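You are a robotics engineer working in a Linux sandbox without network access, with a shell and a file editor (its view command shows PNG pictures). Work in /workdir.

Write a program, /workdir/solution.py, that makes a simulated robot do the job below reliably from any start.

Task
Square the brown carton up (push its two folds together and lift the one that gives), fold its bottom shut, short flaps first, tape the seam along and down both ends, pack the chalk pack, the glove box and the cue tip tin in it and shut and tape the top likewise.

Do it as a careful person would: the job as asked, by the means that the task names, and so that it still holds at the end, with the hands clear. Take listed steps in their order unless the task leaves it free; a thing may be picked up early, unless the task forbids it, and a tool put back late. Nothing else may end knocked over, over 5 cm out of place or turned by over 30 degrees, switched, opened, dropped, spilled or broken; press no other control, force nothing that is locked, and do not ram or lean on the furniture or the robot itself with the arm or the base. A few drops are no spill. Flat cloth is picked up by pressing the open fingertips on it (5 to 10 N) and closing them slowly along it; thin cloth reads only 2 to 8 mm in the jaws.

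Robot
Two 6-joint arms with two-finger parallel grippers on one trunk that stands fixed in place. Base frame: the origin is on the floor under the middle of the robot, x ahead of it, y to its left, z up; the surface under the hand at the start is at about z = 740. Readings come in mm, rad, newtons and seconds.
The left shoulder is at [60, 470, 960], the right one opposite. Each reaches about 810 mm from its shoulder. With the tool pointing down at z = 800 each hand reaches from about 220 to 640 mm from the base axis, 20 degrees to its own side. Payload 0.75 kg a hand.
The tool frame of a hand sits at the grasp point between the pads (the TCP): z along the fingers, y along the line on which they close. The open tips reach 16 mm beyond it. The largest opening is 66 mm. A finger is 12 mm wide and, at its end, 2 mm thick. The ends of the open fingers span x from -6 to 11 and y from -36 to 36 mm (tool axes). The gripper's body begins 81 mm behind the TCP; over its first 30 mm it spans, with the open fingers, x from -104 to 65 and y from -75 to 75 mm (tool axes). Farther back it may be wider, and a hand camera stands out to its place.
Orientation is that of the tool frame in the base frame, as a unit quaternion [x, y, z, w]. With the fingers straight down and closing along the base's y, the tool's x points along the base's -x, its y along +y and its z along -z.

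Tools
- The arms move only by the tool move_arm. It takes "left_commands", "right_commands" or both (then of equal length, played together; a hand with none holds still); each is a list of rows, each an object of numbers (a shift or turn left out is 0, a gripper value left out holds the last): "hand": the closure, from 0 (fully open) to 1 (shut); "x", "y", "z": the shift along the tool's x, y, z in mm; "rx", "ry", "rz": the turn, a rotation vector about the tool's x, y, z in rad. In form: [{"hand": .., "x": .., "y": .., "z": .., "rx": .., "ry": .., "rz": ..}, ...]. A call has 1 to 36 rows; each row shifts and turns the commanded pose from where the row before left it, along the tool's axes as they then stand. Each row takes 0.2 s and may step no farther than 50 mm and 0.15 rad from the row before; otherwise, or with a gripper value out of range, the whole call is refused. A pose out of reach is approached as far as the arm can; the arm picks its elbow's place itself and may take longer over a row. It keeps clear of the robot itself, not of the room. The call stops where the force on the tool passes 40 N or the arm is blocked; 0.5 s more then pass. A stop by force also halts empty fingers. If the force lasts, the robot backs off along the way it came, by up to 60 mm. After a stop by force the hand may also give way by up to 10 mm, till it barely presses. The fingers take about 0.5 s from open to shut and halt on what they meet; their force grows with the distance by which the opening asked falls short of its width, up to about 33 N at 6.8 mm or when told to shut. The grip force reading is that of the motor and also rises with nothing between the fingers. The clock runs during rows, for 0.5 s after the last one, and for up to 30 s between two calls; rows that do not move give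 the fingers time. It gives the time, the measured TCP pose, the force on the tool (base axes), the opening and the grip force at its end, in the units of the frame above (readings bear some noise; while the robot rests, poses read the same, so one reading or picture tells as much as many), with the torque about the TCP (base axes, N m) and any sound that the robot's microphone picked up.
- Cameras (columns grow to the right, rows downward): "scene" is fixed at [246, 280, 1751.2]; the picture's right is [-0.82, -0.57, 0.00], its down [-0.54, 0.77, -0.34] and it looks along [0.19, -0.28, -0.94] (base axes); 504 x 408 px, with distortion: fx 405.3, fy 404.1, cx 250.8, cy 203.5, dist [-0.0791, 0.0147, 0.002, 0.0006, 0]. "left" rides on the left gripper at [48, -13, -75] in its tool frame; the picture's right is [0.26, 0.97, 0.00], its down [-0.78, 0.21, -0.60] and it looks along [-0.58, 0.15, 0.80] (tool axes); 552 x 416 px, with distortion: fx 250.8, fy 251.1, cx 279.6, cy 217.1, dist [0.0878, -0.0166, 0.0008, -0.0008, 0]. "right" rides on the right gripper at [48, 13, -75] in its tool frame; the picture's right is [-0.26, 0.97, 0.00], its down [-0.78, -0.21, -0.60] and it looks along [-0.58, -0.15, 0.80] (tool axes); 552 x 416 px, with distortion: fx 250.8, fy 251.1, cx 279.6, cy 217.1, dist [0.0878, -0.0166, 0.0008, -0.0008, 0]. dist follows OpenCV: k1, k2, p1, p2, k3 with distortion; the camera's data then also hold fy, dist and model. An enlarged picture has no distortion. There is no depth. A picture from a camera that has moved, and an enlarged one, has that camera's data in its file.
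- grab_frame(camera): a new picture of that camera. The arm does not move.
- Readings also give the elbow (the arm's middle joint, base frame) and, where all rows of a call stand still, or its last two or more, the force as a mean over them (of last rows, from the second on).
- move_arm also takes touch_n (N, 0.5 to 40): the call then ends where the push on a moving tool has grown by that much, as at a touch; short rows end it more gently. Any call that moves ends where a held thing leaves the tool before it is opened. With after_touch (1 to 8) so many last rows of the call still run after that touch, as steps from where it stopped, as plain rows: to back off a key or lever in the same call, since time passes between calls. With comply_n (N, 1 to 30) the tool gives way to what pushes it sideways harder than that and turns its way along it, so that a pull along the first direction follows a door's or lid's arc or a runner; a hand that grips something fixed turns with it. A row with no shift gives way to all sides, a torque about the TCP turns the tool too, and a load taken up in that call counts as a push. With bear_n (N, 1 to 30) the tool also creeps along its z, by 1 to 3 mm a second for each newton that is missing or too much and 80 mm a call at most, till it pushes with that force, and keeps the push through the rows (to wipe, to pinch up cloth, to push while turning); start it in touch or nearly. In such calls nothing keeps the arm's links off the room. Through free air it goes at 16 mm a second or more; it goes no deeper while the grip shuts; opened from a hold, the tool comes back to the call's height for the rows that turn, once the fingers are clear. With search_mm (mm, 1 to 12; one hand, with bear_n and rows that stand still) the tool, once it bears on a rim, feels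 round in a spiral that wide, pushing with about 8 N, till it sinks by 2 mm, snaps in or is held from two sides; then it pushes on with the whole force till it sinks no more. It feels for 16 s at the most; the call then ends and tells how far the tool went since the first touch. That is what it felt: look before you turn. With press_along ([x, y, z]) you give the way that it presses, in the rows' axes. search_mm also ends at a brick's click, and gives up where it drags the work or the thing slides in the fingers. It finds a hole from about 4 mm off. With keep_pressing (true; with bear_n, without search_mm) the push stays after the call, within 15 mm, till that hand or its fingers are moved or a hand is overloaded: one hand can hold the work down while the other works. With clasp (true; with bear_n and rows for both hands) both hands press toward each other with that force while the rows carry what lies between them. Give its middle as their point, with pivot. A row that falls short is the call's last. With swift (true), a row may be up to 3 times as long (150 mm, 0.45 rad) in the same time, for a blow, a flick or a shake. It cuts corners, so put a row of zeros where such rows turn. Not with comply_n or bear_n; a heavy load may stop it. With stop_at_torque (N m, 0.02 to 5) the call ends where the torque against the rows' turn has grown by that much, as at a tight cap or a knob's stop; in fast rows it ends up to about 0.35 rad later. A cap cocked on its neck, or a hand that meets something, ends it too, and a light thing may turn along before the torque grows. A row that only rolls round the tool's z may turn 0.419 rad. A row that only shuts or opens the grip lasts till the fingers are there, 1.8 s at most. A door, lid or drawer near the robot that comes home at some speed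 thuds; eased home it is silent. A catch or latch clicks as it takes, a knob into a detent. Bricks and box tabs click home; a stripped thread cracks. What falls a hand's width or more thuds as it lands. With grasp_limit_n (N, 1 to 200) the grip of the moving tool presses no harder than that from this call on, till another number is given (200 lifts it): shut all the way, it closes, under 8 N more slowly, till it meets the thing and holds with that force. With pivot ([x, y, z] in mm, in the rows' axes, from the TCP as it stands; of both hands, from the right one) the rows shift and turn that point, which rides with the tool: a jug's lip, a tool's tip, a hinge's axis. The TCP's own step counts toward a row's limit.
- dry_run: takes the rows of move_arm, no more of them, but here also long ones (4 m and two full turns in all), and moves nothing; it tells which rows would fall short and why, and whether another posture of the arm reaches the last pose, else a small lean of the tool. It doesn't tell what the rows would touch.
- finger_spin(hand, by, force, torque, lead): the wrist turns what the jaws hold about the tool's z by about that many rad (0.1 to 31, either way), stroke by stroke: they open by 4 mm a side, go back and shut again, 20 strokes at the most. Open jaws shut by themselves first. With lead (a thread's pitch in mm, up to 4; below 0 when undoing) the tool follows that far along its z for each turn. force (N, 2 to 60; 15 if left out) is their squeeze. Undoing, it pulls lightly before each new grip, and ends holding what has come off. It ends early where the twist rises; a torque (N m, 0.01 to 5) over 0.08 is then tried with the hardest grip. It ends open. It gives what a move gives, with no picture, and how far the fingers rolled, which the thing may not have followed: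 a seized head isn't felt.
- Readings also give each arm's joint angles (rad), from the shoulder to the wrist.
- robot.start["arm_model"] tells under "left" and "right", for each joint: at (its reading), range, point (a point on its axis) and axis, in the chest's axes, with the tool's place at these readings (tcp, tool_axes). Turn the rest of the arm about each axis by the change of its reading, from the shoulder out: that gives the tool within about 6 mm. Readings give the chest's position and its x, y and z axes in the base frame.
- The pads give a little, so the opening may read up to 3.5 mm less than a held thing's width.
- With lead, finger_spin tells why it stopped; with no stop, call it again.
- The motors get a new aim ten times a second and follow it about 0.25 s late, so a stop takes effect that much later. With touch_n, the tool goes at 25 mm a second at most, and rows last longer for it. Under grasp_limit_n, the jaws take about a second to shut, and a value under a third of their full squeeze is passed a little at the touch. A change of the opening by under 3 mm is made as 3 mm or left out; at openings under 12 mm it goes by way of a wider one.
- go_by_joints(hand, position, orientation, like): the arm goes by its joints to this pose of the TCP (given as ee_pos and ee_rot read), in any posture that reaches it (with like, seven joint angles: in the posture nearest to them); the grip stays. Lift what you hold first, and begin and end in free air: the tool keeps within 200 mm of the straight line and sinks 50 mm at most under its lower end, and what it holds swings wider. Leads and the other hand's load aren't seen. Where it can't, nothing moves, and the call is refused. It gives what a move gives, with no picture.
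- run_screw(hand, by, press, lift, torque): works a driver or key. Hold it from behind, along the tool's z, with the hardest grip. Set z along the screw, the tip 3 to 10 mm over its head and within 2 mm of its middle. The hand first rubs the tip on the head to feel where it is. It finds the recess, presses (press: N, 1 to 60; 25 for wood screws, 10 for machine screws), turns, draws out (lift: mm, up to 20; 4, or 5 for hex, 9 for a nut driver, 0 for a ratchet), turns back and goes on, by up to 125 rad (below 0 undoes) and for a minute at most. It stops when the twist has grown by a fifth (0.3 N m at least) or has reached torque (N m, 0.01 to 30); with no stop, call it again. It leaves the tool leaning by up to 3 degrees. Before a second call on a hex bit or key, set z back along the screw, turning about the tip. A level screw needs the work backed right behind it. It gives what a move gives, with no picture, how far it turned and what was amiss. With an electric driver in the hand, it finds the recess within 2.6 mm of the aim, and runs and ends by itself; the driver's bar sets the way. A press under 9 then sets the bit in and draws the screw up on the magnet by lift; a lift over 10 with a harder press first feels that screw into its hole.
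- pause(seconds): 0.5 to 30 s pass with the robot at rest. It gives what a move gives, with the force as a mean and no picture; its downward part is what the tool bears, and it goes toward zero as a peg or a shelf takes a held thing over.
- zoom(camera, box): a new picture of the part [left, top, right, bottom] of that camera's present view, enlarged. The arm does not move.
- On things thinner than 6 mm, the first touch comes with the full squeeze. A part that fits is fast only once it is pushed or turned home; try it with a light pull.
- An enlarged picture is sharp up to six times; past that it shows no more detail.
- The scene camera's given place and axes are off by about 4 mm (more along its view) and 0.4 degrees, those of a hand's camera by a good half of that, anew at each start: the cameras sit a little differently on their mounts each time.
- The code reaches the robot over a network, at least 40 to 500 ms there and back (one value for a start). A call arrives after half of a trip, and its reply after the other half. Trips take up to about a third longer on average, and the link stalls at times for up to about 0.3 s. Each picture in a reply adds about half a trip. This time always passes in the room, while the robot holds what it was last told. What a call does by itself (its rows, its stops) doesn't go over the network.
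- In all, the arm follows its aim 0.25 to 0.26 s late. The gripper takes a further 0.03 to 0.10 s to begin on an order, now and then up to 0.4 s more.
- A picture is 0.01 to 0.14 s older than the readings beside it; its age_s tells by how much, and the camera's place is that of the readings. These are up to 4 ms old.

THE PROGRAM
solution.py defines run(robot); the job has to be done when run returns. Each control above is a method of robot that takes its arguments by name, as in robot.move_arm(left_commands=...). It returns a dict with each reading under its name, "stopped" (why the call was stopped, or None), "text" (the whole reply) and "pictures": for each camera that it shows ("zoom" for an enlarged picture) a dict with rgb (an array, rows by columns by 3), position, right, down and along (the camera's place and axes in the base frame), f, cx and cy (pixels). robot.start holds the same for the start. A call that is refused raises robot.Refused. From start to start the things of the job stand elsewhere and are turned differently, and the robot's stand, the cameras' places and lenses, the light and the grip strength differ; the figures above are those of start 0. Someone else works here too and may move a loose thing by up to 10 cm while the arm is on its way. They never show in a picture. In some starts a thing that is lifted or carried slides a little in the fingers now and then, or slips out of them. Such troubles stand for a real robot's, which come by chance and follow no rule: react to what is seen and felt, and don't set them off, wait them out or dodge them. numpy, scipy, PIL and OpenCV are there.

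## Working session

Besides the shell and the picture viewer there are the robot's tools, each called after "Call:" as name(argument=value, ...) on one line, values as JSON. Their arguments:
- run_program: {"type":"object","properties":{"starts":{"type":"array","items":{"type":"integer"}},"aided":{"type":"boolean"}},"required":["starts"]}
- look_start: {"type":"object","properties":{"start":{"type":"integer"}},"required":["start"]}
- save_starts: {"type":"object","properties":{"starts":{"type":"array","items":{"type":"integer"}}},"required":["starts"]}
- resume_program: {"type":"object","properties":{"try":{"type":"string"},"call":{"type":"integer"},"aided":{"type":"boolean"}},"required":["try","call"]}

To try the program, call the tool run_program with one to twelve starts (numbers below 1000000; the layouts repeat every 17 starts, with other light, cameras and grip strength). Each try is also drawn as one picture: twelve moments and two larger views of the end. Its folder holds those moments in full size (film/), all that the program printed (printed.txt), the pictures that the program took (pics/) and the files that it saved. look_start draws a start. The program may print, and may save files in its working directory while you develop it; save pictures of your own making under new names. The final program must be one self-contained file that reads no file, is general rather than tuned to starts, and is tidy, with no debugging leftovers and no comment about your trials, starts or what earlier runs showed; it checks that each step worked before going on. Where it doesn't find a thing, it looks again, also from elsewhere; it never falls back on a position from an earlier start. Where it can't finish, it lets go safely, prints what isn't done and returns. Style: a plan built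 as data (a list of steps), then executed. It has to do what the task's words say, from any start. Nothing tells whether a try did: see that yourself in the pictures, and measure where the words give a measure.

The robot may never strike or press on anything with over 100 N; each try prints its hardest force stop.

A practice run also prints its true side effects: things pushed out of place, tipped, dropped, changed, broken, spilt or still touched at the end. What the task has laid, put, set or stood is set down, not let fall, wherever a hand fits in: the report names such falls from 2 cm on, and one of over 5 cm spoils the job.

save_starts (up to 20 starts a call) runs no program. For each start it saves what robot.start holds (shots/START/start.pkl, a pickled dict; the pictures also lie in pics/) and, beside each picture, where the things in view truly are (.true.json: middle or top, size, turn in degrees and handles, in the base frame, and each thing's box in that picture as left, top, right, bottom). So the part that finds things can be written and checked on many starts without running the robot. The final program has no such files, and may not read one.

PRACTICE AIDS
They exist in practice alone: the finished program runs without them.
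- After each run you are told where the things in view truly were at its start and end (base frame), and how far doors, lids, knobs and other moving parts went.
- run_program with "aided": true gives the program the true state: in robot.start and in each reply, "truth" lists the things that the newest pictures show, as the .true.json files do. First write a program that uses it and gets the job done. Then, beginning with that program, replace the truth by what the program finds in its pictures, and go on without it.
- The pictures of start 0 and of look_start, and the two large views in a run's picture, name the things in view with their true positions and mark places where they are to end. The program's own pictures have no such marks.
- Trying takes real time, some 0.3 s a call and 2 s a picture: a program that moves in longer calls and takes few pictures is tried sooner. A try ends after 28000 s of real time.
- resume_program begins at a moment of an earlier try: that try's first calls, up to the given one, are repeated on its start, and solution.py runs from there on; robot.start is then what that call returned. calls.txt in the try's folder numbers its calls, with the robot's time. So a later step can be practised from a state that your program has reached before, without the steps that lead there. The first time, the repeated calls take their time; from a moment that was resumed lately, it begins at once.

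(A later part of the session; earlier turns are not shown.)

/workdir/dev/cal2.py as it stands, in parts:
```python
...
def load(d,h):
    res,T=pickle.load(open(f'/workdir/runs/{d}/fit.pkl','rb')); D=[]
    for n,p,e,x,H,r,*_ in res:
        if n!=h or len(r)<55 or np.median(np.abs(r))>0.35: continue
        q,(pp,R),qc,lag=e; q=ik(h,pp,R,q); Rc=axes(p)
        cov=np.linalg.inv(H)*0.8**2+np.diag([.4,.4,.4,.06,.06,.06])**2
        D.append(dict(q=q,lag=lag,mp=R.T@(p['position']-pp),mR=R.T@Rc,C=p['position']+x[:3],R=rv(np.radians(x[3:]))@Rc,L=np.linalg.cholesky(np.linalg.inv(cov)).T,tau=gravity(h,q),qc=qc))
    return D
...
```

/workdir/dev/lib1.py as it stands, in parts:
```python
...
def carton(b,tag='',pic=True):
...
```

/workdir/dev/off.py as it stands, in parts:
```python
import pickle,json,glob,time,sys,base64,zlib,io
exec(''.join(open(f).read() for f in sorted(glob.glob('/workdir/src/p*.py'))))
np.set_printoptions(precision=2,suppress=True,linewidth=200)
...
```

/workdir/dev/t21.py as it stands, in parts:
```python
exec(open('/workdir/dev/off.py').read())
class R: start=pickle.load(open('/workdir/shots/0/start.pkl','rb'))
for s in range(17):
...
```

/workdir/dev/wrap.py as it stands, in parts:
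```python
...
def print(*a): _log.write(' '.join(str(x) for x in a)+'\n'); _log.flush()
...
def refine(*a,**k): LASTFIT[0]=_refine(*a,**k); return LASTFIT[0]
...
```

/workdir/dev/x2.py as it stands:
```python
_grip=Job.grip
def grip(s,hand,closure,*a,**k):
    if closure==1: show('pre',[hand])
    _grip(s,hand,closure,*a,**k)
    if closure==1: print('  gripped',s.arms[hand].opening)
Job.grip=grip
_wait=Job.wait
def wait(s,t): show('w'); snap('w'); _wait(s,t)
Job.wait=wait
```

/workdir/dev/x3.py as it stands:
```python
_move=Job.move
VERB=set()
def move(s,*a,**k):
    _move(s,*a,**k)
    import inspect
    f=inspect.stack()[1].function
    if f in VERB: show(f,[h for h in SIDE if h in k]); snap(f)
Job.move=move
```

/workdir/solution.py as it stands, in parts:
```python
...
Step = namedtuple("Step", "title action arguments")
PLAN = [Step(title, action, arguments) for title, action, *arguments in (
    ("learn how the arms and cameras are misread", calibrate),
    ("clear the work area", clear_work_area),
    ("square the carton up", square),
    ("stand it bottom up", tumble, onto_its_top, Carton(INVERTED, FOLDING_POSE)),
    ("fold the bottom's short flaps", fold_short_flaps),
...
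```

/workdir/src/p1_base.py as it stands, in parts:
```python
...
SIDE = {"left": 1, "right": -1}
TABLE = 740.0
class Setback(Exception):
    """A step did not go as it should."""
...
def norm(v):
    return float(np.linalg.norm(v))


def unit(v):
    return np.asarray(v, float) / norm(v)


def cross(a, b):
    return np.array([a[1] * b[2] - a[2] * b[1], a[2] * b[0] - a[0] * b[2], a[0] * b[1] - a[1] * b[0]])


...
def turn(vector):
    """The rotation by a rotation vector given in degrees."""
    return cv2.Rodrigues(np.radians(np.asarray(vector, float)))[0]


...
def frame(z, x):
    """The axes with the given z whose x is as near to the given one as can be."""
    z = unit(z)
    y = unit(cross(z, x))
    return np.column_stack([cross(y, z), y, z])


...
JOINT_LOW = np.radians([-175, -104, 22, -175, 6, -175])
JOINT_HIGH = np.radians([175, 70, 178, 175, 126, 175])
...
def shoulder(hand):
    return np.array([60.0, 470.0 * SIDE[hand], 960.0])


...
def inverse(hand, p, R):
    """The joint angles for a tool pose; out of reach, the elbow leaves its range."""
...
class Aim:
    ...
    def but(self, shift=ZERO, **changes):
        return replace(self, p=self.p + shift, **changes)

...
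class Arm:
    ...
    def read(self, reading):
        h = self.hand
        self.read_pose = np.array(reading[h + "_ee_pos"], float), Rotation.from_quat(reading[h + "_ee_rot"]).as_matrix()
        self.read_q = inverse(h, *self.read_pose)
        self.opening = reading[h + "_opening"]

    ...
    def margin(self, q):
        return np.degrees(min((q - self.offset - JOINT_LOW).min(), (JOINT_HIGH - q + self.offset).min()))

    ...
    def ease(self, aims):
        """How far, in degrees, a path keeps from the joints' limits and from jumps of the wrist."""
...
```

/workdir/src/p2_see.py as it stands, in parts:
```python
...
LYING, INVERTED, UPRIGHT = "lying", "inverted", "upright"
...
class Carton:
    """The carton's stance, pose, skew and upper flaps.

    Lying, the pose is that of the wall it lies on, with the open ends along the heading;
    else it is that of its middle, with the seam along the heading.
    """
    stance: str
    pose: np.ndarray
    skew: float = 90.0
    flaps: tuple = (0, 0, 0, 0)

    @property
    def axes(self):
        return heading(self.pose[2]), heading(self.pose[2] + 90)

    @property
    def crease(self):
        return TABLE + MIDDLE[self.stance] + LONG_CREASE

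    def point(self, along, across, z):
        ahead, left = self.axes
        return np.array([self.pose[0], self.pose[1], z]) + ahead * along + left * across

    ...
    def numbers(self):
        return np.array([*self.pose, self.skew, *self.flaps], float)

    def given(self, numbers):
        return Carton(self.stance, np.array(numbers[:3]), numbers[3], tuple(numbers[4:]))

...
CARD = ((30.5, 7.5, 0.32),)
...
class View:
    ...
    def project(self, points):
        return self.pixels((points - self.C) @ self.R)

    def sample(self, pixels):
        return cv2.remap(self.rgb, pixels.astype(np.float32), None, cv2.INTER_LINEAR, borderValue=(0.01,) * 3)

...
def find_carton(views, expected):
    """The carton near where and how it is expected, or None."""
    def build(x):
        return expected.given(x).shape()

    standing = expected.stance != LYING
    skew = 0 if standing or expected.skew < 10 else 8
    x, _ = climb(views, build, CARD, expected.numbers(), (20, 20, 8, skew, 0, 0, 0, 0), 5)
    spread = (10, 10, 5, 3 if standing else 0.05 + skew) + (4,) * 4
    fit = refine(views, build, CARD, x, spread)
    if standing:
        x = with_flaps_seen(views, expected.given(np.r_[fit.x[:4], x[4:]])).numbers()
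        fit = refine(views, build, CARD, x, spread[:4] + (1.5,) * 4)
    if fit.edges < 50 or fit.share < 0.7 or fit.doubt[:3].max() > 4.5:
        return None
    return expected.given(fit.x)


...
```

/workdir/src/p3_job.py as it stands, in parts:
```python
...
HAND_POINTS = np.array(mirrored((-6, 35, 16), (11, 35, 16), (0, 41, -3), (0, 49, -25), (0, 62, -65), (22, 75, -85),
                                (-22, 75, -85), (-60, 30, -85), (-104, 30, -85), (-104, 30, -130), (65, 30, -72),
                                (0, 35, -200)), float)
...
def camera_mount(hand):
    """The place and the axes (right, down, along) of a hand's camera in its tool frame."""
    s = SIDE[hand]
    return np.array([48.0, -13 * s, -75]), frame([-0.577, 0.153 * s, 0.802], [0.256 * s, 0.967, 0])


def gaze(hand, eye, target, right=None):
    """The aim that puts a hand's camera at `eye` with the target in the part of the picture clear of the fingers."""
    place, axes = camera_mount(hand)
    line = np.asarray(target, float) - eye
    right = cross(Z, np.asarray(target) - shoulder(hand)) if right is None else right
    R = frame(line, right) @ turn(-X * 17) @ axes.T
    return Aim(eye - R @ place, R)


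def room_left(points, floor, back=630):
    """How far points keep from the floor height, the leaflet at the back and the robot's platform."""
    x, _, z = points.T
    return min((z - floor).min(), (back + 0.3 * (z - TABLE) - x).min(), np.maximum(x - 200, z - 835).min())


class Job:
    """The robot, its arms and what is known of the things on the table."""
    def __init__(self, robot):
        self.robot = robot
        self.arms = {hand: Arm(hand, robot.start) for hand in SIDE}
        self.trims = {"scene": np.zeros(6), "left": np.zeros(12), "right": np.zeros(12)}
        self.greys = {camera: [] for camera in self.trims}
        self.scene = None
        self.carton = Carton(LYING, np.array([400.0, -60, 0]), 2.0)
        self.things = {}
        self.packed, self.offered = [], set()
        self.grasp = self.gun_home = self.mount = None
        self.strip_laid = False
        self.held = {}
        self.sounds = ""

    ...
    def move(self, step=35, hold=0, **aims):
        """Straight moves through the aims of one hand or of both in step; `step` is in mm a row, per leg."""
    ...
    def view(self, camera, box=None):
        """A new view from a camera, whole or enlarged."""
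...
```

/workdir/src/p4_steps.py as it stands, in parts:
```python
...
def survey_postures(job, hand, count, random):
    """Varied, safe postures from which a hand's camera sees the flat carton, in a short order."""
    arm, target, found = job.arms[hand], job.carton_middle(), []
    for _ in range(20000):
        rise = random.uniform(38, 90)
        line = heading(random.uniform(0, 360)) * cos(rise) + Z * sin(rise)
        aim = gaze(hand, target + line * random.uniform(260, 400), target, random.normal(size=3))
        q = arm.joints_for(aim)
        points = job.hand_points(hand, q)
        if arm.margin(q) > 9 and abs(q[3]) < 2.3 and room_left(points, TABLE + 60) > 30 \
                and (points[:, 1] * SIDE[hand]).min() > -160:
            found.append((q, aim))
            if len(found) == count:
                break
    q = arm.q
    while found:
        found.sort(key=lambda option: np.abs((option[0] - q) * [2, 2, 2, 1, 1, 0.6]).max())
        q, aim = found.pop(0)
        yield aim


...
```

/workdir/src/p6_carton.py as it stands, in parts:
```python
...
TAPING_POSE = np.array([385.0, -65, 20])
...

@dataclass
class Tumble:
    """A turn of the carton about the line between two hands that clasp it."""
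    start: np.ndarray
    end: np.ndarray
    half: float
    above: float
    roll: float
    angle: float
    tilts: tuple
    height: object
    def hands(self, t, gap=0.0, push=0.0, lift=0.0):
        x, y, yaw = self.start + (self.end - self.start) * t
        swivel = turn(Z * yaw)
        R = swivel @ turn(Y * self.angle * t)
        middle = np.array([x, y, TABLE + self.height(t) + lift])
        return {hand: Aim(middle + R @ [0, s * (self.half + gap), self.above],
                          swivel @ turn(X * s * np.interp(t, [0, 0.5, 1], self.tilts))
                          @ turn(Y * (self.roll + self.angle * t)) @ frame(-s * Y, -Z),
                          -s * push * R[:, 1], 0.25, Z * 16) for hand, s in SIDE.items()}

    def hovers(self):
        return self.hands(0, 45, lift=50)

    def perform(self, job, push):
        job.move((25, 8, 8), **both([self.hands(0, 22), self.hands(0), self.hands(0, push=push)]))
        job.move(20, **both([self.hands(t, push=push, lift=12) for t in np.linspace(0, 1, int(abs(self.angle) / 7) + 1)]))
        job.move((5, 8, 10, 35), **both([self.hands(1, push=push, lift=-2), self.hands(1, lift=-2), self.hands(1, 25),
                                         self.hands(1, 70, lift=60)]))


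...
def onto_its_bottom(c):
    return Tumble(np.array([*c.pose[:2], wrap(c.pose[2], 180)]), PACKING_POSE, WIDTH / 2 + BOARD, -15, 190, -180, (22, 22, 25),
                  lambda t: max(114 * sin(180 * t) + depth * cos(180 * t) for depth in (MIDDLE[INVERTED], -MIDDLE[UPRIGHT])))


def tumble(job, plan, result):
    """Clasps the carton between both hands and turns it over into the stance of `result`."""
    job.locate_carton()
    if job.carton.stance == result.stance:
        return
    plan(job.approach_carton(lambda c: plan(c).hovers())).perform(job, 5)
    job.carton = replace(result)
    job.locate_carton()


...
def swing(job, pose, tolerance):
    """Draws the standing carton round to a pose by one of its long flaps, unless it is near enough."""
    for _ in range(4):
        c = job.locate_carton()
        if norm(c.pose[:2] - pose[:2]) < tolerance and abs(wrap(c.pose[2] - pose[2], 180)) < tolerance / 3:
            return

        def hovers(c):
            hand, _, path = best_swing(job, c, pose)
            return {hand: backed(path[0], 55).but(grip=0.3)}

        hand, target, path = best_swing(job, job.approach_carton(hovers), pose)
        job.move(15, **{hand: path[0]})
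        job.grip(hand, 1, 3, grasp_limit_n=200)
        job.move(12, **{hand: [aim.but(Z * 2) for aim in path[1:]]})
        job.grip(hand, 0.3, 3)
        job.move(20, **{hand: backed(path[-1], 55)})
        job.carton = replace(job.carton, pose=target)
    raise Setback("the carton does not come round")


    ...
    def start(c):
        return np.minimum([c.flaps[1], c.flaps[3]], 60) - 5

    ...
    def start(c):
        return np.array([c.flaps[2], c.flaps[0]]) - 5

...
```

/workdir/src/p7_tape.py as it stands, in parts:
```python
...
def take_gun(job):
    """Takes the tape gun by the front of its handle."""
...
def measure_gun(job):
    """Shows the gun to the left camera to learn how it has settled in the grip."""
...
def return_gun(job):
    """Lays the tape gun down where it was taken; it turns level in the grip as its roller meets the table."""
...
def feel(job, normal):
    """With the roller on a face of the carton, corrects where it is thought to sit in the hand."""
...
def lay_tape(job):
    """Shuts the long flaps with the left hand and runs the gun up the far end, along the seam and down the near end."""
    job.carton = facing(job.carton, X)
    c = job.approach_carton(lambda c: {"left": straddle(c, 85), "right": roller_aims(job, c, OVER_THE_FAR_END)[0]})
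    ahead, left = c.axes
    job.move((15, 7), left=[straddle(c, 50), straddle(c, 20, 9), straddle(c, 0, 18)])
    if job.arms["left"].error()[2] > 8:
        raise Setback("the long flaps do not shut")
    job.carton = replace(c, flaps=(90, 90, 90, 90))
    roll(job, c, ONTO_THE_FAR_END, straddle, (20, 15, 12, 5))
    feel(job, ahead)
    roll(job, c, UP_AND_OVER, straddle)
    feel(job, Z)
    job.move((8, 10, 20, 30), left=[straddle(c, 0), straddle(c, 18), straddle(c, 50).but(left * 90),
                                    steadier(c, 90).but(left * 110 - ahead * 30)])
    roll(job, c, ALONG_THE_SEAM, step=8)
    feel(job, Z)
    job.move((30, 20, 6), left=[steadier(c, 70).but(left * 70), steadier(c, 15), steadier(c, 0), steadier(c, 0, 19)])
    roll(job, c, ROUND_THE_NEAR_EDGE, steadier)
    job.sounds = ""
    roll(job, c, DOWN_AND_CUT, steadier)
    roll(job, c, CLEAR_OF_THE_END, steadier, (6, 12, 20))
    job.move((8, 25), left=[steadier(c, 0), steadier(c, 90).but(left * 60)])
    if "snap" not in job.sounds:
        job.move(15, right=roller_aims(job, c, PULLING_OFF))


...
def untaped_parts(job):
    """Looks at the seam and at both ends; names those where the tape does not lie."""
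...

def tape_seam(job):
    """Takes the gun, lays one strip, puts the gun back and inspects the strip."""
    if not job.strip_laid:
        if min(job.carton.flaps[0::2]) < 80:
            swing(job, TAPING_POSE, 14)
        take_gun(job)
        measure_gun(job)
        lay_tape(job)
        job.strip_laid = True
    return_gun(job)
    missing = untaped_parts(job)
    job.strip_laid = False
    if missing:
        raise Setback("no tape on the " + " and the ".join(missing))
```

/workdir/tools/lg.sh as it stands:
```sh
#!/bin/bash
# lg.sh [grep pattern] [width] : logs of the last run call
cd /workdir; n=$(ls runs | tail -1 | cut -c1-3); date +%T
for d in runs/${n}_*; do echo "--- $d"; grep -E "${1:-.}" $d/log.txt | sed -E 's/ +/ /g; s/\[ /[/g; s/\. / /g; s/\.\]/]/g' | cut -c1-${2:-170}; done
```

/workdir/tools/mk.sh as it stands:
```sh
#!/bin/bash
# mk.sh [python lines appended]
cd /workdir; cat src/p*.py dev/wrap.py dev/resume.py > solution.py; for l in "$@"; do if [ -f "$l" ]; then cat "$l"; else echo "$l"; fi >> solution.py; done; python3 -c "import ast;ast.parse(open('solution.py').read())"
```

```bash
cd /workdir && cat > tools/res.py <<'E'
import sys,glob
d=glob.glob(f'/workdir/runs/{sys.argv[1]}*')[0]; n=int(sys.argv[2]); m=int(sys.argv[3]) if len(sys.argv)>3 else n
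L=[l.split() for l in open(d+'/states.txt') if int(l.split()[0])==n][-1]
open('/workdir/dev/resume.py','w').write(f'RESUME=({m},{L[1]},{L[2]},{L[3]!r})\n')
print(d,'call',L[1],'t',L[2],[l.strip()[:60] for l in open(d+'/calls.txt') if l.split()[0]==L[1]])
E
python3 tools/res.py 047 10 7; head -3 runs/047_start14/calls.txt; tail -2 runs/047_start14/calls.txt
cat > dev/x8.py <<'E'
def chk(job): print('  untaped',untaped_parts(job))
PLAN[6]=Step('check',chk,())
VERB={'perform','spread_long_flaps','pack'}
E
python3 tools/res.py 047 10 6; tools/mk.sh dev/x2.py dev/x3.py dev/x8.py
```

```text
/workdir/runs/047_start14 call 252 t 408.6 ['252 409.0 s grab_frame']
1 3.4 s move_arm
2 3.5 s grab_frame
3 3.6 s grab_frame
251 408.9 s zoom
252 409.0 s grab_frame
/workdir/runs/047_start14 call 252 t 408.6 ['252 409.0 s grab_frame']
```

Call:
resume_program(try="047_start14", call=252, aided=true)

```text
start 14: the program ran to its end; ended at 415 s after 9 calls; force stops 0; side effects: none; picture: runs/048_start14/film.png
truly, at the start (base frame, mm): brown carton middle [351.0, -79.0, 742.0], turned -67.0 degrees; chalk pack middle [354.0, 232.0, 753.0], turned -168.0 degrees; brown carton inside top [310.0, -96.0, 818.0], turned -67.0 degrees; glove box middle [481.0, 130.0, 756.0], turned 114.0 degrees; cue tip tin middle [527.0, -5.0, 752.0], turned 6.0 degrees; brown carton front bottom flap middle [269.0, -113.0, 742.0], turned to 0.0 degrees (shut 90.0, open 0.0); brown carton left bottom flap middle [260.0, -79.0, 748.0], turned to 0.0 degrees (shut 90.0, open 0.0); brown carton left wall middle [338.0, -47.0, 748.0], turned to 2.0 degrees (shut 90.0, open 0.0); brown carton back wall middle [409.0, -218.0, 751.0], turned to 178.0 degrees (shut 90.0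, open 0.0); brown carton back bottom flap middle [327.0, -252.0, 751.0], turned to 0.0 degrees (shut 90.0, open 0.0); brown carton left top flap middle [416.0, -14.0, 748.0], turned to 0.0 degrees (shut 90.0, open 0.0); brown carton front top flap middle [434.0, -45.0, 742.0], turned to 0.0 degrees (shut 90.0, open 0.0); brown carton right bottom flap middle [344.0, -283.0, 744.0], turned to -0.0 degrees (shut 90.0, open 0.0); brown carton right wall middle [423.0, -250.0, 744.0], turned to 2.0 degrees (shut 90.0, open 0.0); brown carton back top flap middle [491.0, -184.0, 751.0], turned to 0.0 degrees (shut 90.0, open 0.0); brown carton right top flap middle [501.0, -218.0, 744.0], turned to -0.0 degrees (shut 90.0, open 0.0)
truly, at the end (base frame, mm): brown carton middle [405.0, -162.0, 866.0], turned 21.0 degrees; chalk pack middle [354.0, 232.0, 753.0], turned -168.0 degrees; brown carton inside top [378.0, -91.0, 911.0], turned 21.0 degrees; glove box middle [494.0, 218.0, 756.0], turned 120.0 degrees; cue tip tin middle [524.0, 337.0, 752.0], turned -9.0 degrees; brown carton left bottom flap middle [312.0, -117.0, 913.0], turned to 90.2 degrees (shut 90.0, open 0.0); brown carton right bottom flap middle [449.0, -62.0, 913.0], turned to 90.0 degrees (shut 90.0, open 0.0); brown carton right wall middle [485.0, -50.0, 866.0], turned to 87.4 degrees (shut 90.0, open 0.0); brown carton left wall middle [276.0, -129.0, 866.0], turned to 87.4 degrees (shut 90.0, open 0.0); brown carton front bottom flap middle [391.0, -127.0, 917.0], turned to 90.3 degrees (shut 90.0, open 0.0); brown carton back bottom flap middle [370.0, -52.0, 917.0], turned to 90.3 degrees (shut 90.0, open 0.0); brown carton back wall middle [357.0, -16.0, 866.0], turned to 92.6 degrees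 (shut 90.0, open 0.0); brown carton right top flap middle [485.0, -50.0, 782.0], turned to -0.0 degrees (shut 90.0, open 0.0); brown carton left top flap middle [276.0, -129.0, 782.0], turned to -0.0 degrees (shut 90.0, open 0.0); leaflet middle [736.0, -53.0, 873.0], turned -91.0 degrees; brown carton front top flap middle [404.0, -162.0, 778.0], turned to 0.9 degrees (shut 90.0, open 0.0)
truly, parts that move: brown carton front bottom flap turns from 90 (shut) to 0 (open) degrees: 0 at the start, 0 to 90.3 on the way, 90.3 at the end; brown carton left bottom flap turns from 90 (shut) to 0 (open) degrees: 0 at the start, 0 to 90.2 on the way, 90.2 at the end; brown carton left wall turns from 90 (shut) to 0 (open) degrees: 2 at the start, 2 to 87.4 on the way, 87.4 at the end; brown carton back wall turns from 90 (shut) to 0 (open) degrees: 178 at the start, 92.6 to 178 on the way, 92.6 at the end; brown carton back bottom flap turns from 90 (shut) to 0 (open) degrees: 0 at the start, 0 to 90.3 on the way, 90.3 at the end; brown carton left top flap turns from 90 (shut) to 0 (open) degrees: 0 at the start, 0 to 0 on the way, -0 at the end; brown carton front top flap turns from 90 (shut) to 0 (open) degrees: 0 at the start, -1 to 1.9 on the way, 0.9 at the end; brown carton right bottom flap turns from 90 (shut) to 0 (open) degrees: -0 at the start, -0 to 90 on the way, 90 at the end
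```

```bash
cd /workdir && tools/lg.sh . 200
```

```text
15:39:20
--- runs/048_start14
== 6 check t=409 #253
 carton #257 [378.2 -91.4 20.5 92.8 81.7 81.3 69.2 78.3] n314 s0.96 d1.2 err [0.7 -1 -0.5] bB=90 fB=90 lB=90 rB=90 bW=93 lW=87 rW=87
^^^^^^^^^^^^^^^^^^^^^^^^^^^^^^^^^^^^^^^^^^^^^^^^^^^^^^^^^^^^^^^^^^^^^^^^^^^^^^^^^^^^^^^^^^^^^^^
 right=gaze("right", c.point(-115 - out, -70, c.crease + rise + 80), c.point(-80, 0, c.crease)).but(grip=0))
 ^^^^^^^^^^^^^^^^^^^^^^^^^^^^^^^^^^^^^^^^^^^^^^^^^^^^^^^^^^^^^^^^^^^^^^^^^^^^^^^^^^^^^^^^^^^^^^^^^^^^^^^^^^^
 File "solution.py", line 816, in travel
 self.play({hand: self.route(hand, goal, others) for hand, goal in goals.items()})
 ~~~~~~~~~~^^^^^^^^^^^^^^^^^^^^
 File "solution.py", line 785, in route
 raise Setback(f"the {hand} arm cannot reach {np.round(goal.tcp)}")
<run_path>.Setback: the left arm cannot reach [538 106 1075]
```

```bash
cd /workdir && cat > tools/ed.py <<'E'
def sub(f,a,b,n=1):
    f=f if '/' in f else __import__('glob').glob(f'/workdir/src/{f}*.py')[0]
    s=open(f).read(); assert s.count(a)>=1,(f,a); open(f,'w').write(s.replace(a,b) if n==0 else s.replace(a,b,n))
def cut(f,a,b,new):
    f=f if '/' in f else __import__('glob').glob(f'/workdir/src/{f}*.py')[0]
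    s=open(f).read(); i=s.index(a); j=len(s) if b is None else s.index(b,i+1); open(f,'w').write(s[:i]+new+s[j:])
E
python3 - <<'E'
exec(open('/workdir/tools/ed.py').read())
cut('p3','def gaze(','def room_left','''def gaze(hand, eye, target, rolls=(0, 25, -25, 50, -50, 75, -75)):
    """The aim that puts a hand's camera at `eye` with the target in the part of the picture clear of the fingers."""
    place, axes = camera_mount(hand)
    level = frame(np.asarray(target, float) - eye, cross(Z, np.asarray(target) - shoulder(hand)))
    aims = [Aim(eye - R @ place, R, grip=0) for R in (level @ turn(Z * roll) @ turn(-X * 17) @ axes.T for roll in rolls)]
    return max(aims, key=lambda aim: min(joint_margin(inverse(hand, aim.p, aim.R)), 6))


''')
sub('p1','''@dataclass
class Aim:''','''def joint_margin(q):
    return np.degrees(min((q - JOINT_LOW).min(), (JOINT_HIGH - q).min()))


@dataclass
class Aim:''')
sub('p1',"np.degrees(min((q - self.offset - JOINT_LOW).min(), (JOINT_HIGH - q + self.offset).min()))","joint_margin(q - self.offset)")
sub('p4',"target, random.normal(size=3))","target, [random.uniform(0, 360)])")
import glob,re
for f in glob.glob('/workdir/src/p*.py'):
    s=open(f).read(); open(f,'w').write(s.replace('.but(grip=0)',''))
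sub('p2','''    flaps: tuple = (0, 0, 0, 0)
''','''    flaps: tuple = (0, 0, 0, 0)
    taped: bool = False
''')
sub('p2',"return Carton(self.stance, np.array(numbers[:3]), numbers[3], tuple(numbers[4:]))","return replace(self, pose=np.array(numbers[:3]), skew=numbers[3], flaps=tuple(numbers[4:]))")
sub('p2','''(4,) * 4
    fit = refine(views, build, CARD, x, spread)
    if standing:''','''(0.01 if expected.taped else 4,) * 4
    fit = refine(views, build, CARD, x, spread)
    if standing and not expected.taped:''')
sub('p6',"        if norm(c.pose[:2] - pose[:2]) < tolerance and","        if c.taped or norm(c.pose[:2] - pose[:2]) < tolerance and")
sub('p7',"    job.carton = replace(c, flaps=(90, 90, 90, 90))\n","")
sub('p7',"""    feel(job, Z)
    job.move((8, 10, 20, 30)""","""    job.carton = replace(c, flaps=(90, 90, 90, 90), taped=True)
    feel(job, Z)
    job.move((8, 10, 20, 30)""")
cut('p7','def tape_seam',None,'''def tape_seam(job):
    swing(job, TAPING_POSE, 14)
    take_gun(job)
    measure_gun(job)
    lay_tape(job)


def inspect_tape(job):
    """Lays another strip over the first if that does not cover the seam and both ends."""
    if untaped_parts(job):
        tape_seam(job)
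        return_gun(job)
        missing = untaped_parts(job)
        if missing:
            raise Setback("no tape on the " + " and the ".join(missing))
''')
sub('p3',"        self.strip_laid = False\n","")
for side in('bottom','top'):
    sub('p9',f'''    ("tape the {side}", tape_seam),
''',f'''    ("tape the {side}", tape_seam),
    ("put the tape gun back", return_gun),
    ("check the {side}'s tape", inspect_tape),
''')
E
grep -n "gaze(" src/*.py | cut -c1-170
cat > dev/t22.py <<'E'
exec(open('/workdir/dev/off.py').read())
for st in (INVERTED,UPRIGHT):
  for pose in (TAPING_POSE,TAPING_POSE+[-10,-28,0],TAPING_POSE+[15,15,5]):
    c=Carton(st,pose); o=''
    for rise,out in ((130, 100), (200, 140), (90, 120),(40,110),(20,100)):
      for side in (200,280):
        a=gaze("left", c.point(115 + out, side, c.crease + rise), c.point(100, 0, c.crease)); pts=a.p+HAND_POINTS@a.R.T
        o+=f' L{joint_margin(inverse("left",a.p,a.R)):.0f}/{room_left(pts,TABLE+50):.0f}'
      a=gaze("right", c.point(-115 - out, -70, c.crease + rise + 80), c.point(-80, 0, c.crease)); pts=a.p+HAND_POINTS@a.R.T
      o+=f' R{joint_margin(inverse("right",a.p,a.R)):.0f}/{room_left(pts,TABLE+50):.0f} |'
    print(st[:3],o)
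E
python3 dev/t22.py
```

```text
src/p3_job.py:22:def gaze(hand, eye, target, rolls=(0, 25, -25, 50, -50, 75, -75)):
src/p3_job.py:140:        goals = {hand: gaze(hand, np.array([*LOOKOUTS[hand][choice], height]), target) for hand in self.free_hands()}
src/p3_job.py:205:            self.travel(**{hand: gaze(hand, eye, middle + [0, dy * SIDE[hand] / 2, 0])})
src/p4_steps.py:11:        aim = gaze(hand, target + line * random.uniform(260, 400), target, [random.uniform(0, 360)])
src/p4_steps.py:29:    aside = {hand: gaze(hand, np.array([260.0, 520 * s, 1120]), [400, 380 * s, TABLE]) for hand, s in SIDE.items()}
src/p7_tape.py:70:        job.travel(right=holding_gun(job, roller, ahead, 0), left=gaze("left", middle - ahead * 330 + Z * 20, middle))
src/p7_tape.py:203:        job.travel(left=gaze("left", c.point(115 + out, 200, c.crease + rise), c.point(100, 0, c.crease)),
src/p7_tape.py:204:                   right=gaze("right", c.point(-115 - out, -70, c.crease + rise + 80), c.point(-80, 0, c.crease)))
src/p8_pack.py:15:        job.travel(left=gaze("left", c.point(along, across, c.crease + 260), c.point(0, 0, TABLE)))
inv  L9/114 L44/146 R52/211 | L21/154 L22/145 R35/278 | L13/88 L39/120 R53/179 | L27/93 L40/123 R35/140 | L29/102 L41/127 R27/125 |
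inv  L7/125 L44/157 R52/211 | L21/165 L24/157 R35/278 | L13/99 L40/131 R54/180 | L27/104 L41/133 R36/140 | L29/113 L41/127 R27/125 |
inv  L27/122 L49/161 R53/212 | L11/150 L21/139 R37/279 | L28/96 L45/135 R51/181 | L32/101 L45/137 R32/142 | L34/109 L43/127 R24/127 |
upr  L22/91 L40/124 R54/137 | L16/119 L24/101 R49/204 | L17/66 L34/98 R39/106 | L21/71 L33/75 R21/66 | L22/54 L32/54 R13/51 |
upr  L22/103 L40/135 R53/137 | L16/131 L26/112 R49/204 | L17/77 L35/109 R39/106 | L21/76 L33/75 R20/67 | L22/54 L33/54 R12/52 |
upr  L29/100 L45/139 R53/139 | L8/97 L35/117 R51/205 | L24/74 L39/113 R36/107 | L26/76 L37/75 R17/68 | L27/54 L32/54 R9/58 |
```

```bash
cd /workdir && cat > dev/x8.py <<'E'
def chk(job): job.carton.taped=True; job.carton.flaps=(90,)*4; print('  untaped',untaped_parts(job))
PLAN[8]=Step('check',chk,())
VERB={'perform','spread_long_flaps','pack'}
E
cat > dev/x9.py <<'E'
_ts=taped_share
def taped_share(view,spots,left,normal):
    r=_ts(view,spots,left,normal)
    rgb = view.sample(view.project(spots[:, None] + np.array([-60, -50, 50, 60, -5, 5])[:, None] * left)); o=np.log(rgb[..., 0] / rgb[..., 2])
    if unit(view.C - spots.mean(0)) @ normal >= 0.25: print('   share',view.camera,normal,f'{r:.2f} card {np.median(o[:,:4]):.2f} tape',(o[:,4:].min(1)*100).astype(int))
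    return r
E
python3 tools/res.py 047 10 8; tools/mk.sh dev/x2.py dev/x3.py dev/x8.py dev/x9.py
```

```text
/workdir/runs/047_start14 call 252 t 408.6 ['252 409.0 s grab_frame']
```

Call:
resume_program(try="047_start14", call=252, aided=true)

```text
start 14: the program ran to its end; ended at 442 s after 25 calls; force stops 1, the hardest at 41 N; side effects: carton is still touched; carton front bottom is still touched; picture: runs/049_start14/film.png
truly, at the start (base frame, mm): brown carton middle [351.0, -79.0, 742.0], turned -67.0 degrees; chalk pack middle [354.0, 232.0, 753.0], turned -168.0 degrees; brown carton inside top [310.0, -96.0, 818.0], turned -67.0 degrees; glove box middle [481.0, 130.0, 756.0], turned 114.0 degrees; cue tip tin middle [527.0, -5.0, 752.0], turned 6.0 degrees; brown carton front bottom flap middle [269.0, -113.0, 742.0], turned to 0.0 degrees (shut 90.0, open 0.0); brown carton left bottom flap middle [260.0, -79.0, 748.0], turned to 0.0 degrees (shut 90.0, open 0.0); brown carton left wall middle [338.0, -47.0, 748.0], turned to 2.0 degrees (shut 90.0, open 0.0); brown carton back wall middle [409.0, -218.0, 751.0], turned to 178.0 degrees (shut 90.0, open 0.0); brown carton back bottom flap middle [327.0, -252.0, 751.0], turned to 0.0 degrees (shut 90.0, open 0.0); brown carton left top flap middle [416.0, -14.0, 748.0], turned to 0.0 degrees (shut 90.0, open 0.0); brown carton front top flap middle [434.0, -45.0, 742.0], turned to 0.0 degrees (shut 90.0, open 0.0); brown carton right bottom flap middle [344.0, -283.0, 744.0], turned to -0.0 degrees (shut 90.0, open 0.0); brown carton right wall middle [423.0, -250.0, 744.0], turned to 2.0 degrees (shut 90.0, open 0.0); brown carton back top flap middle [491.0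, -184.0, 751.0], turned to 0.0 degrees (shut 90.0, open 0.0); brown carton right top flap middle [501.0, -218.0, 744.0], turned to -0.0 degrees (shut 90.0, open 0.0)
truly, at the end (base frame, mm): brown carton middle [365.0, -115.0, 866.0], turned 11.0 degrees; chalk pack middle [354.0, 232.0, 753.0], turned -168.0 degrees; brown carton inside top [350.0, -39.0, 911.0], turned 11.0 degrees; brown carton back wall middle [342.0, 37.0, 866.0], turned to 92.6 degrees (shut 90.0, open 0.0); brown carton front bottom flap middle [358.0, -77.0, 917.0], turned to 90.2 degrees (shut 90.0, open 0.0); brown carton back top flap middle [342.0, 33.0, 778.0], turned to 5.6 degrees (shut 90.0, open 0.0); brown carton right wall middle [463.0, -17.0, 866.0], turned to 87.4 degrees (shut 90.0, open 0.0); brown carton back bottom flap middle [349.0, 0.0, 917.0], turned to 90.2 degrees (shut 90.0, open 0.0); brown carton right top flap middle [463.0, -17.0, 781.0], turned to 0.0 degrees (shut 90.0, open 0.0); brown carton front top flap middle [366.0, -117.0, 778.0], turned to -3.2 degrees (shut 90.0, open 0.0); brown carton left bottom flap middle [281.0, -55.0, 913.0], turned to 89.9 degrees (shut 90.0, open 0.0); brown carton left wall middle [244.0, -60.0, 866.0], turned to 87.4 degrees (shut 90.0, open 0.0); brown carton left top flap middle [244.0, -60.0, 781.0], turned to -0.0 degrees (shut 90.0, open 0.0); leaflet middle [736.0, -53.0, 873.0], turned -91.0 degrees; red tape gun middle [547.0, -499.0, 769.0], turned -10.0 degrees
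truly, parts that move: brown carton front bottom flap turns from 90 (shut) to 0 (open) degrees: 0 at the start, 0 to 90.3 on the way, 90.2 at the end; brown carton left bottom flap turns from 90 (shut) to 0 (open) degrees: 0 at the start, 0 to 90.2 on the way, 89.9 at the end; brown carton left wall turns from 90 (shut) to 0 (open) degrees: 2 at the start, 2 to 87.4 on the way, 87.4 at the end; brown carton back wall turns from 90 (shut) to 0 (open) degrees: 178 at the start, 92.6 to 178 on the way, 92.6 at the end; brown carton back bottom flap turns from 90 (shut) to 0 (open) degrees: 0 at the start, 0 to 90.3 on the way, 90.2 at the end; brown carton left top flap turns from 90 (shut) to 0 (open) degrees: 0 at the start, 0 to 0 on the way, -0 at the end; brown carton front top flap turns from 90 (shut) to 0 (open) degrees: 0 at the start, -3.2 to 0.9 on the way, -3.2 at the end; brown carton right bottom flap turns from 90 (shut) to 0 (open) degrees: -0 at the start, -0 to 90 on the way, 90 at the end
```

```bash
cd /workdir && tools/lg.sh . 200
```

```text
15:41:59
--- runs/049_start14
== 8 check t=409 #253
 carton #257 [378.2 -90.7 20.5 92.7 90 90 90 90 ] n317 s0.97 d1.2 err [0.7 -0.4 -0.5] bB=90 fB=90 lB=90 rB=90 bW=93 lW=87 rW=87
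 share left [0 0 1] 0.85 card 0.50 tape [63 72 82 92 95 98 104 111 118 120 117 108 99 91 87 86 86 79 58 37]
 share right [0 0 1] 1.00 card 0.54 tape [129 130 132 135 137 137 140 139 140 143 143 145 146 145 144 144 146 147 145 145]
 share scene [-0.9 -0.4 -0 ] 1.00 card 0.61 tape [162 157 161 168 161 156 159]
 share right [-0.9 -0.4 -0 ] 1.00 card 0.61 tape [169 149 143 143 141 140 136]
 share left [0.9 0.4 0 ] 0.57 card 0.58 tape [83 83 80 78 77 75 74]
 share left [0.9 0.4 0 ] 1.00 card 0.59 tape [86 86 86 87 85 85 84]
 untaped []
== 9 stand it on its bottom t=418 #265
 carton #269 [378.2 -89.8 20.4 92.6 90 90 90 90 ] n297 s0.95 d1.2 err [0.7 0.6 -0.6] bB=90 fB=90 lB=90 rB=90 bW=93 lW=87 rW=87
 carton #273 [378.2 -89.3 20.5 92.4 90 90 90 90 ] n132 s0.92 d0.6 err [0.7 1.1 -0.5] bB=90 fB=90 lB=90 rB=90 bt=2 bW=93 lW=87 rW=87
 perform t=431 l aim[350.8 -16.2 851.2] err[0.4 1.7 -1.4] re0.8 F[-6.3 13.5 2.7] op50.0
 perform t=431 r aim[405.6 -163.3 851.2] err[4.9 -3.4 -0.6] re0.8 F[7.3 -6.3 -2.9] op49.7
 perform t=431 #275 [377.5 -92.3 21 ] tilt 90 bB=90 fB=90 lB=90 rB=90 bt=1 bW=93 lW=87 rW=87
 STOP 442.3 stopped in row 13 (right hand): the force on the tool passed its limit at 41 N (the readings are from after the stop); the commanded pose is now the measured one
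+ 1)]))
 ~~~~~~~~^^^^^^^^^^^^^^^^^^^^^^^^^^^^^^^^^^^^^^^^^^^^^^^^^^^^^^^^^^^^^^^^^^^^^^^^^^^^^^^^^^^^^^^^^^^^^^^^^^^^^^^^^^
 File "solution.py", line 1912, in move
 _move(s,*a,**k)
 ~~~~~^^^^^^^^^^
 File "solution.py", line 774, in move
 self.play({hand: path + path[-1:] * hold for hand, path in paths.items()})
 ~~~~~~~~~^^^^^^^^^^^^^^^^^^^^^^^^^^^^^^^^^^^^^^^^^^^^^^^^^^^^^^^^^^^^^^^^^
 File "solution.py", line 761, in play
 raise Setback(f"a move was stopped: {stopped}")
<run_path>.Setback: a move was stopped: stopped in row 13 (right hand): the force on the tool passed its limit at 41 N (the readings are from after the stop); the commanded pose is now the measured on
```

View /workdir/runs/049_start14/film.png

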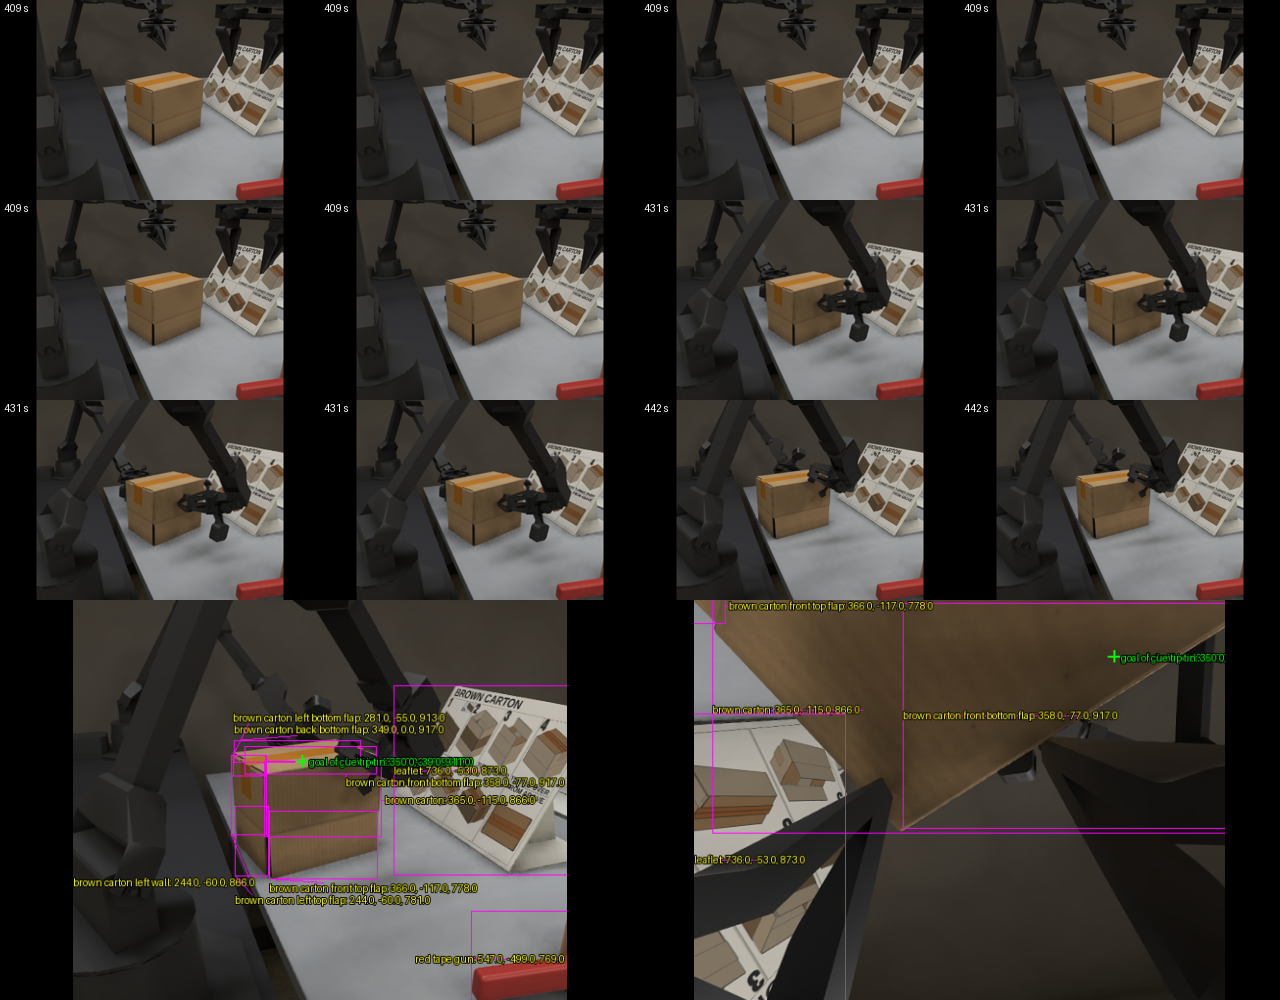

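```bash
cd /workdir && tail -8 runs/049_start14/calls.txt; ls runs/049_start14/pics | tail -24 | tr '\n' ' '; grep -n "onto_its_bottom\|-180\|tumble" dev/e*.py dev/steps1.py dev/t*.py | head
```

```text
270 428.6 s move_arm
271 428.7 s zoom
272 428.8 s grab_frame
273 428.9 s grab_frame
274 431.3 s move_arm
275 431.4 s zoom
276 439.3 s move_arm
277 442.3 s move_arm
305_left.json 305_left.png 306_right.json 306_right.png 308_zoom.json 308_zoom.png 309_left.json 309_left.png 310_right.json 310_right.png 312_zoom.json 312_zoom.png 313_left.json 313_left.png 314_right.json 314_right.png 316_zoom.json 316_zoom.png 317_left.json 317_left.png 318_right.json 318_right.png 321_zoom.json 321_zoom.png dev/t12.py:5:for h,eyes in (('left',[(290,250,1130),(260,230,1240),(240,200,1260),(400,240,1260),(220,110,1260),(300,300,1220)]),('right',[(290,-330,1150),(260,-320,1240),(240,-280,1260),(420,-330,1260),(220,-180,1260)])):
dev/t8.py:29:tb=onto_its_bottom(Carton(INVERTED,TAPING_POSE)); print('flip2',e([tb.hovers()]+[tb.hands(t,lift=12) for t in np.linspace(0,1,20)]+[tb.hands(1,70,lift=60)]))
```

```bash
cd /workdir && python3 - <<'E'
exec(open('/workdir/tools/ed.py').read())
sub('p6','''    """A turn of the carton about the line between two hands that clasp it."""''','''    """A turn of the carton, clasped between the two left fingertips and the shut right ones."""''')
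cut('p6','        return {hand: Aim(middle + R @','    def hovers','''        tilt = np.interp(t, np.linspace(0, 1, len(self.tilts)), self.tilts)
        return {hand: Aim(middle + R @ [0, s * (self.half + gap), self.above],
                          R @ turn(Y * self.roll) @ turn(X * s * tilt) @ frame(-s * Y, -Z),
                          -s * push * R[:, 1], 0.1 if hand == "left" else 1, Z * 16) for hand, s in SIDE.items()}

''')
E
cat > dev/t23.py <<'E'
exec(open('/workdir/dev/off.py').read())
import itertools
class R: start=pickle.load(open('/workdir/shots/0/start.pkl','rb'))
job=Job(R)
def e(tb):
    P=[tb.hovers()]+[tb.hands(t,lift=12) for t in np.linspace(0,1,14)]+[tb.hands(1),tb.hands(1,70,lift=60)]
    out=[]
    for h in SIDE:
        a=[p[h] for p in P]; out.append(job.arms[h].ease(a))
        if out[-1]<-5: return -99,0
    room=min(room_left(p[h].tcp+HAND_POINTS@p[h].R.T,TABLE) for p in P for h in SIDE)
    return min(out),room
res=[]
for roll,angle in ((190,-180),(180,-180),(170,-180),(-180,180),(-170,180),(-190,180),(0,180),(0,-180),(10,180),(10,-180),(-10,180),(-10,-180)):
  sg=1 if abs(roll)>90 else -1
  for t0 in (-22,-10):
    for t1 in (-15,0,15):
        tl=(t0*sg,t1,25*sg)
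        r=[e(replace(onto_its_bottom(Carton(INVERTED,p)),roll=roll,angle=angle,tilts=tl)) for p in (TAPING_POSE+[-7,-25,0],TAPING_POSE+[15,15,5])]
        res.append((round(min(x[0] for x in r)),round(min(x[1] for x in r)),roll,angle,tl))
for r in sorted(res)[::-1][:14]: print(r)
E
python3 dev/t23.py
```

```text
(23, 12, 10, 180, (22, 0, -25))
(18, 41, 190, -180, (-22, 0, 25))
(18, 12, 10, 180, (22, 15, -25))
(16, 34, 190, -180, (-10, 0, 25))
(15, 34, 190, -180, (-10, -15, 25))
(14, 41, 190, -180, (-22, 15, 25))
(14, 12, 10, 180, (10, 15, -25))
(14, 12, 10, 180, (10, 0, -25))
(13, 46, 180, -180, (-22, 15, 25))
(13, 38, 180, -180, (-10, 15, 25))
(13, 38, 180, -180, (-10, 0, 25))
(13, 38, 180, -180, (-10, -15, 25))
(13, 34, 190, -180, (-10, 15, 25))
(12, 46, 180, -180, (-22, 0, 25))
```

```bash
cd /workdir && python3 - <<'E'
exec(open('/workdir/tools/ed.py').read())
sub('p6','(22, 22, 25)','(-20, 0, 25)')
sub('p6','.perform(job, 5)','.perform(job, 7)')
E
python3 tools/res.py 049 9; echo "VERB={'perform','spread_long_flaps','pack'}" > dev/v.py; tools/mk.sh dev/x2.py dev/x3.py dev/v.py dev/x9.py
```

```text
/workdir/runs/049_start14 call 265 t 417.6 ['265 417.9 s grab_frame']
```

Call:
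resume_program(try="049_start14", call=265, aided=true)

```text
start 14: the program ran to its end; ended at 477 s after 37 calls; force stops 0; side effects: none; picture: runs/050_start14/film.png
truly, at the start (base frame, mm): brown carton middle [351.0, -79.0, 742.0], turned -67.0 degrees; chalk pack middle [354.0, 232.0, 753.0], turned -168.0 degrees; brown carton inside top [310.0, -96.0, 818.0], turned -67.0 degrees; glove box middle [481.0, 130.0, 756.0], turned 114.0 degrees; cue tip tin middle [527.0, -5.0, 752.0], turned 6.0 degrees; brown carton front bottom flap middle [269.0, -113.0, 742.0], turned to 0.0 degrees (shut 90.0, open 0.0); brown carton left bottom flap middle [260.0, -79.0, 748.0], turned to 0.0 degrees (shut 90.0, open 0.0); brown carton left wall middle [338.0, -47.0, 748.0], turned to 2.0 degrees (shut 90.0, open 0.0); brown carton back wall middle [409.0, -218.0, 751.0], turned to 178.0 degrees (shut 90.0, open 0.0); brown carton back bottom flap middle [327.0, -252.0, 751.0], turned to 0.0 degrees (shut 90.0, open 0.0); brown carton left top flap middle [416.0, -14.0, 748.0], turned to 0.0 degrees (shut 90.0, open 0.0); brown carton front top flap middle [434.0, -45.0, 742.0], turned to 0.0 degrees (shut 90.0, open 0.0); brown carton right bottom flap middle [344.0, -283.0, 744.0], turned to -0.0 degrees (shut 90.0, open 0.0); brown carton right wall middle [423.0, -250.0, 744.0], turned to 2.0 degrees (shut 90.0, open 0.0); brown carton back top flap middle [491.0, -184.0, 751.0], turned to 0.0 degrees (shut 90.0, open 0.0); brown carton right top flap middle [501.0, -218.0, 744.0], turned to -0.0 degrees (shut 90.0, open 0.0)
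truly, at the end (base frame, mm): brown carton middle [397.0, -104.0, 866.0], turned 0.0 degrees; chalk pack middle [354.0, 232.0, 753.0], turned -168.0 degrees; brown carton inside top [397.0, -27.0, 911.0], turned 0.0 degrees; glove box middle [494.0, 218.0, 756.0], turned 120.0 degrees; cue tip tin middle [524.0, 337.0, 752.0], turned -9.0 degrees; brown carton back bottom flap middle [403.0, 12.0, 917.0], turned to 90.1 degrees (shut 90.0, open 0.0); brown carton left bottom flap middle [326.0, -28.0, 913.0], turned to 89.9 degrees (shut 90.0, open 0.0); brown carton back wall middle [403.0, 50.0, 866.0], turned to 92.6 degrees (shut 90.0, open 0.0); brown carton front bottom flap middle [397.0, -65.0, 917.0], turned to 90.2 degrees (shut 90.0, open 0.0); brown carton left wall middle [288.0, -26.0, 866.0], turned to 87.4 degrees (shut 90.0, open 0.0); brown carton right bottom flap middle [474.0, -25.0, 913.0], turned to 89.9 degrees (shut 90.0, open 0.0); brown carton back top flap middle [403.0, 50.0, 778.0], turned to 0.7 degrees (shut 90.0, open 0.0); brown carton right wall middle [512.0, -27.0, 866.0], turned to 87.4 degrees (shut 90.0, open 0.0); brown carton front top flap middle [397.0, -102.0, 778.0], turned to 2.5 degrees (shut 90.0, open 0.0); brown carton left top flap middle [288.0, -26.0, 782.0], turned to -0.0 degrees (shut 90.0, open 0.0)
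truly, parts that move: brown carton front bottom flap turns from 90 (shut) to 0 (open) degrees: 0 at the start, 0 to 90.3 on the way, 90.2 at the end; brown carton left bottom flap turns from 90 (shut) to 0 (open) degrees: 0 at the start, 0 to 90.2 on the way, 89.9 at the end; brown carton left wall turns from 90 (shut) to 0 (open) degrees: 2 at the start, 2 to 87.4 on the way, 87.4 at the end; brown carton back wall turns from 90 (shut) to 0 (open) degrees: 178 at the start, 92.6 to 178 on the way, 92.6 at the end; brown carton back bottom flap turns from 90 (shut) to 0 (open) degrees: 0 at the start, 0 to 90.3 on the way, 90.1 at the end; brown carton left top flap turns from 90 (shut) to 0 (open) degrees: 0 at the start, 0 to 0 on the way, -0 at the end; brown carton front top flap turns from 90 (shut) to 0 (open) degrees: 0 at the start, -1.3 to 15.7 on the way, 2.5 at the end; brown carton right bottom flap turns from 90 (shut) to 0 (open) degrees: -0 at the start, -0 to 90 on the way, 89.9 at the end
```

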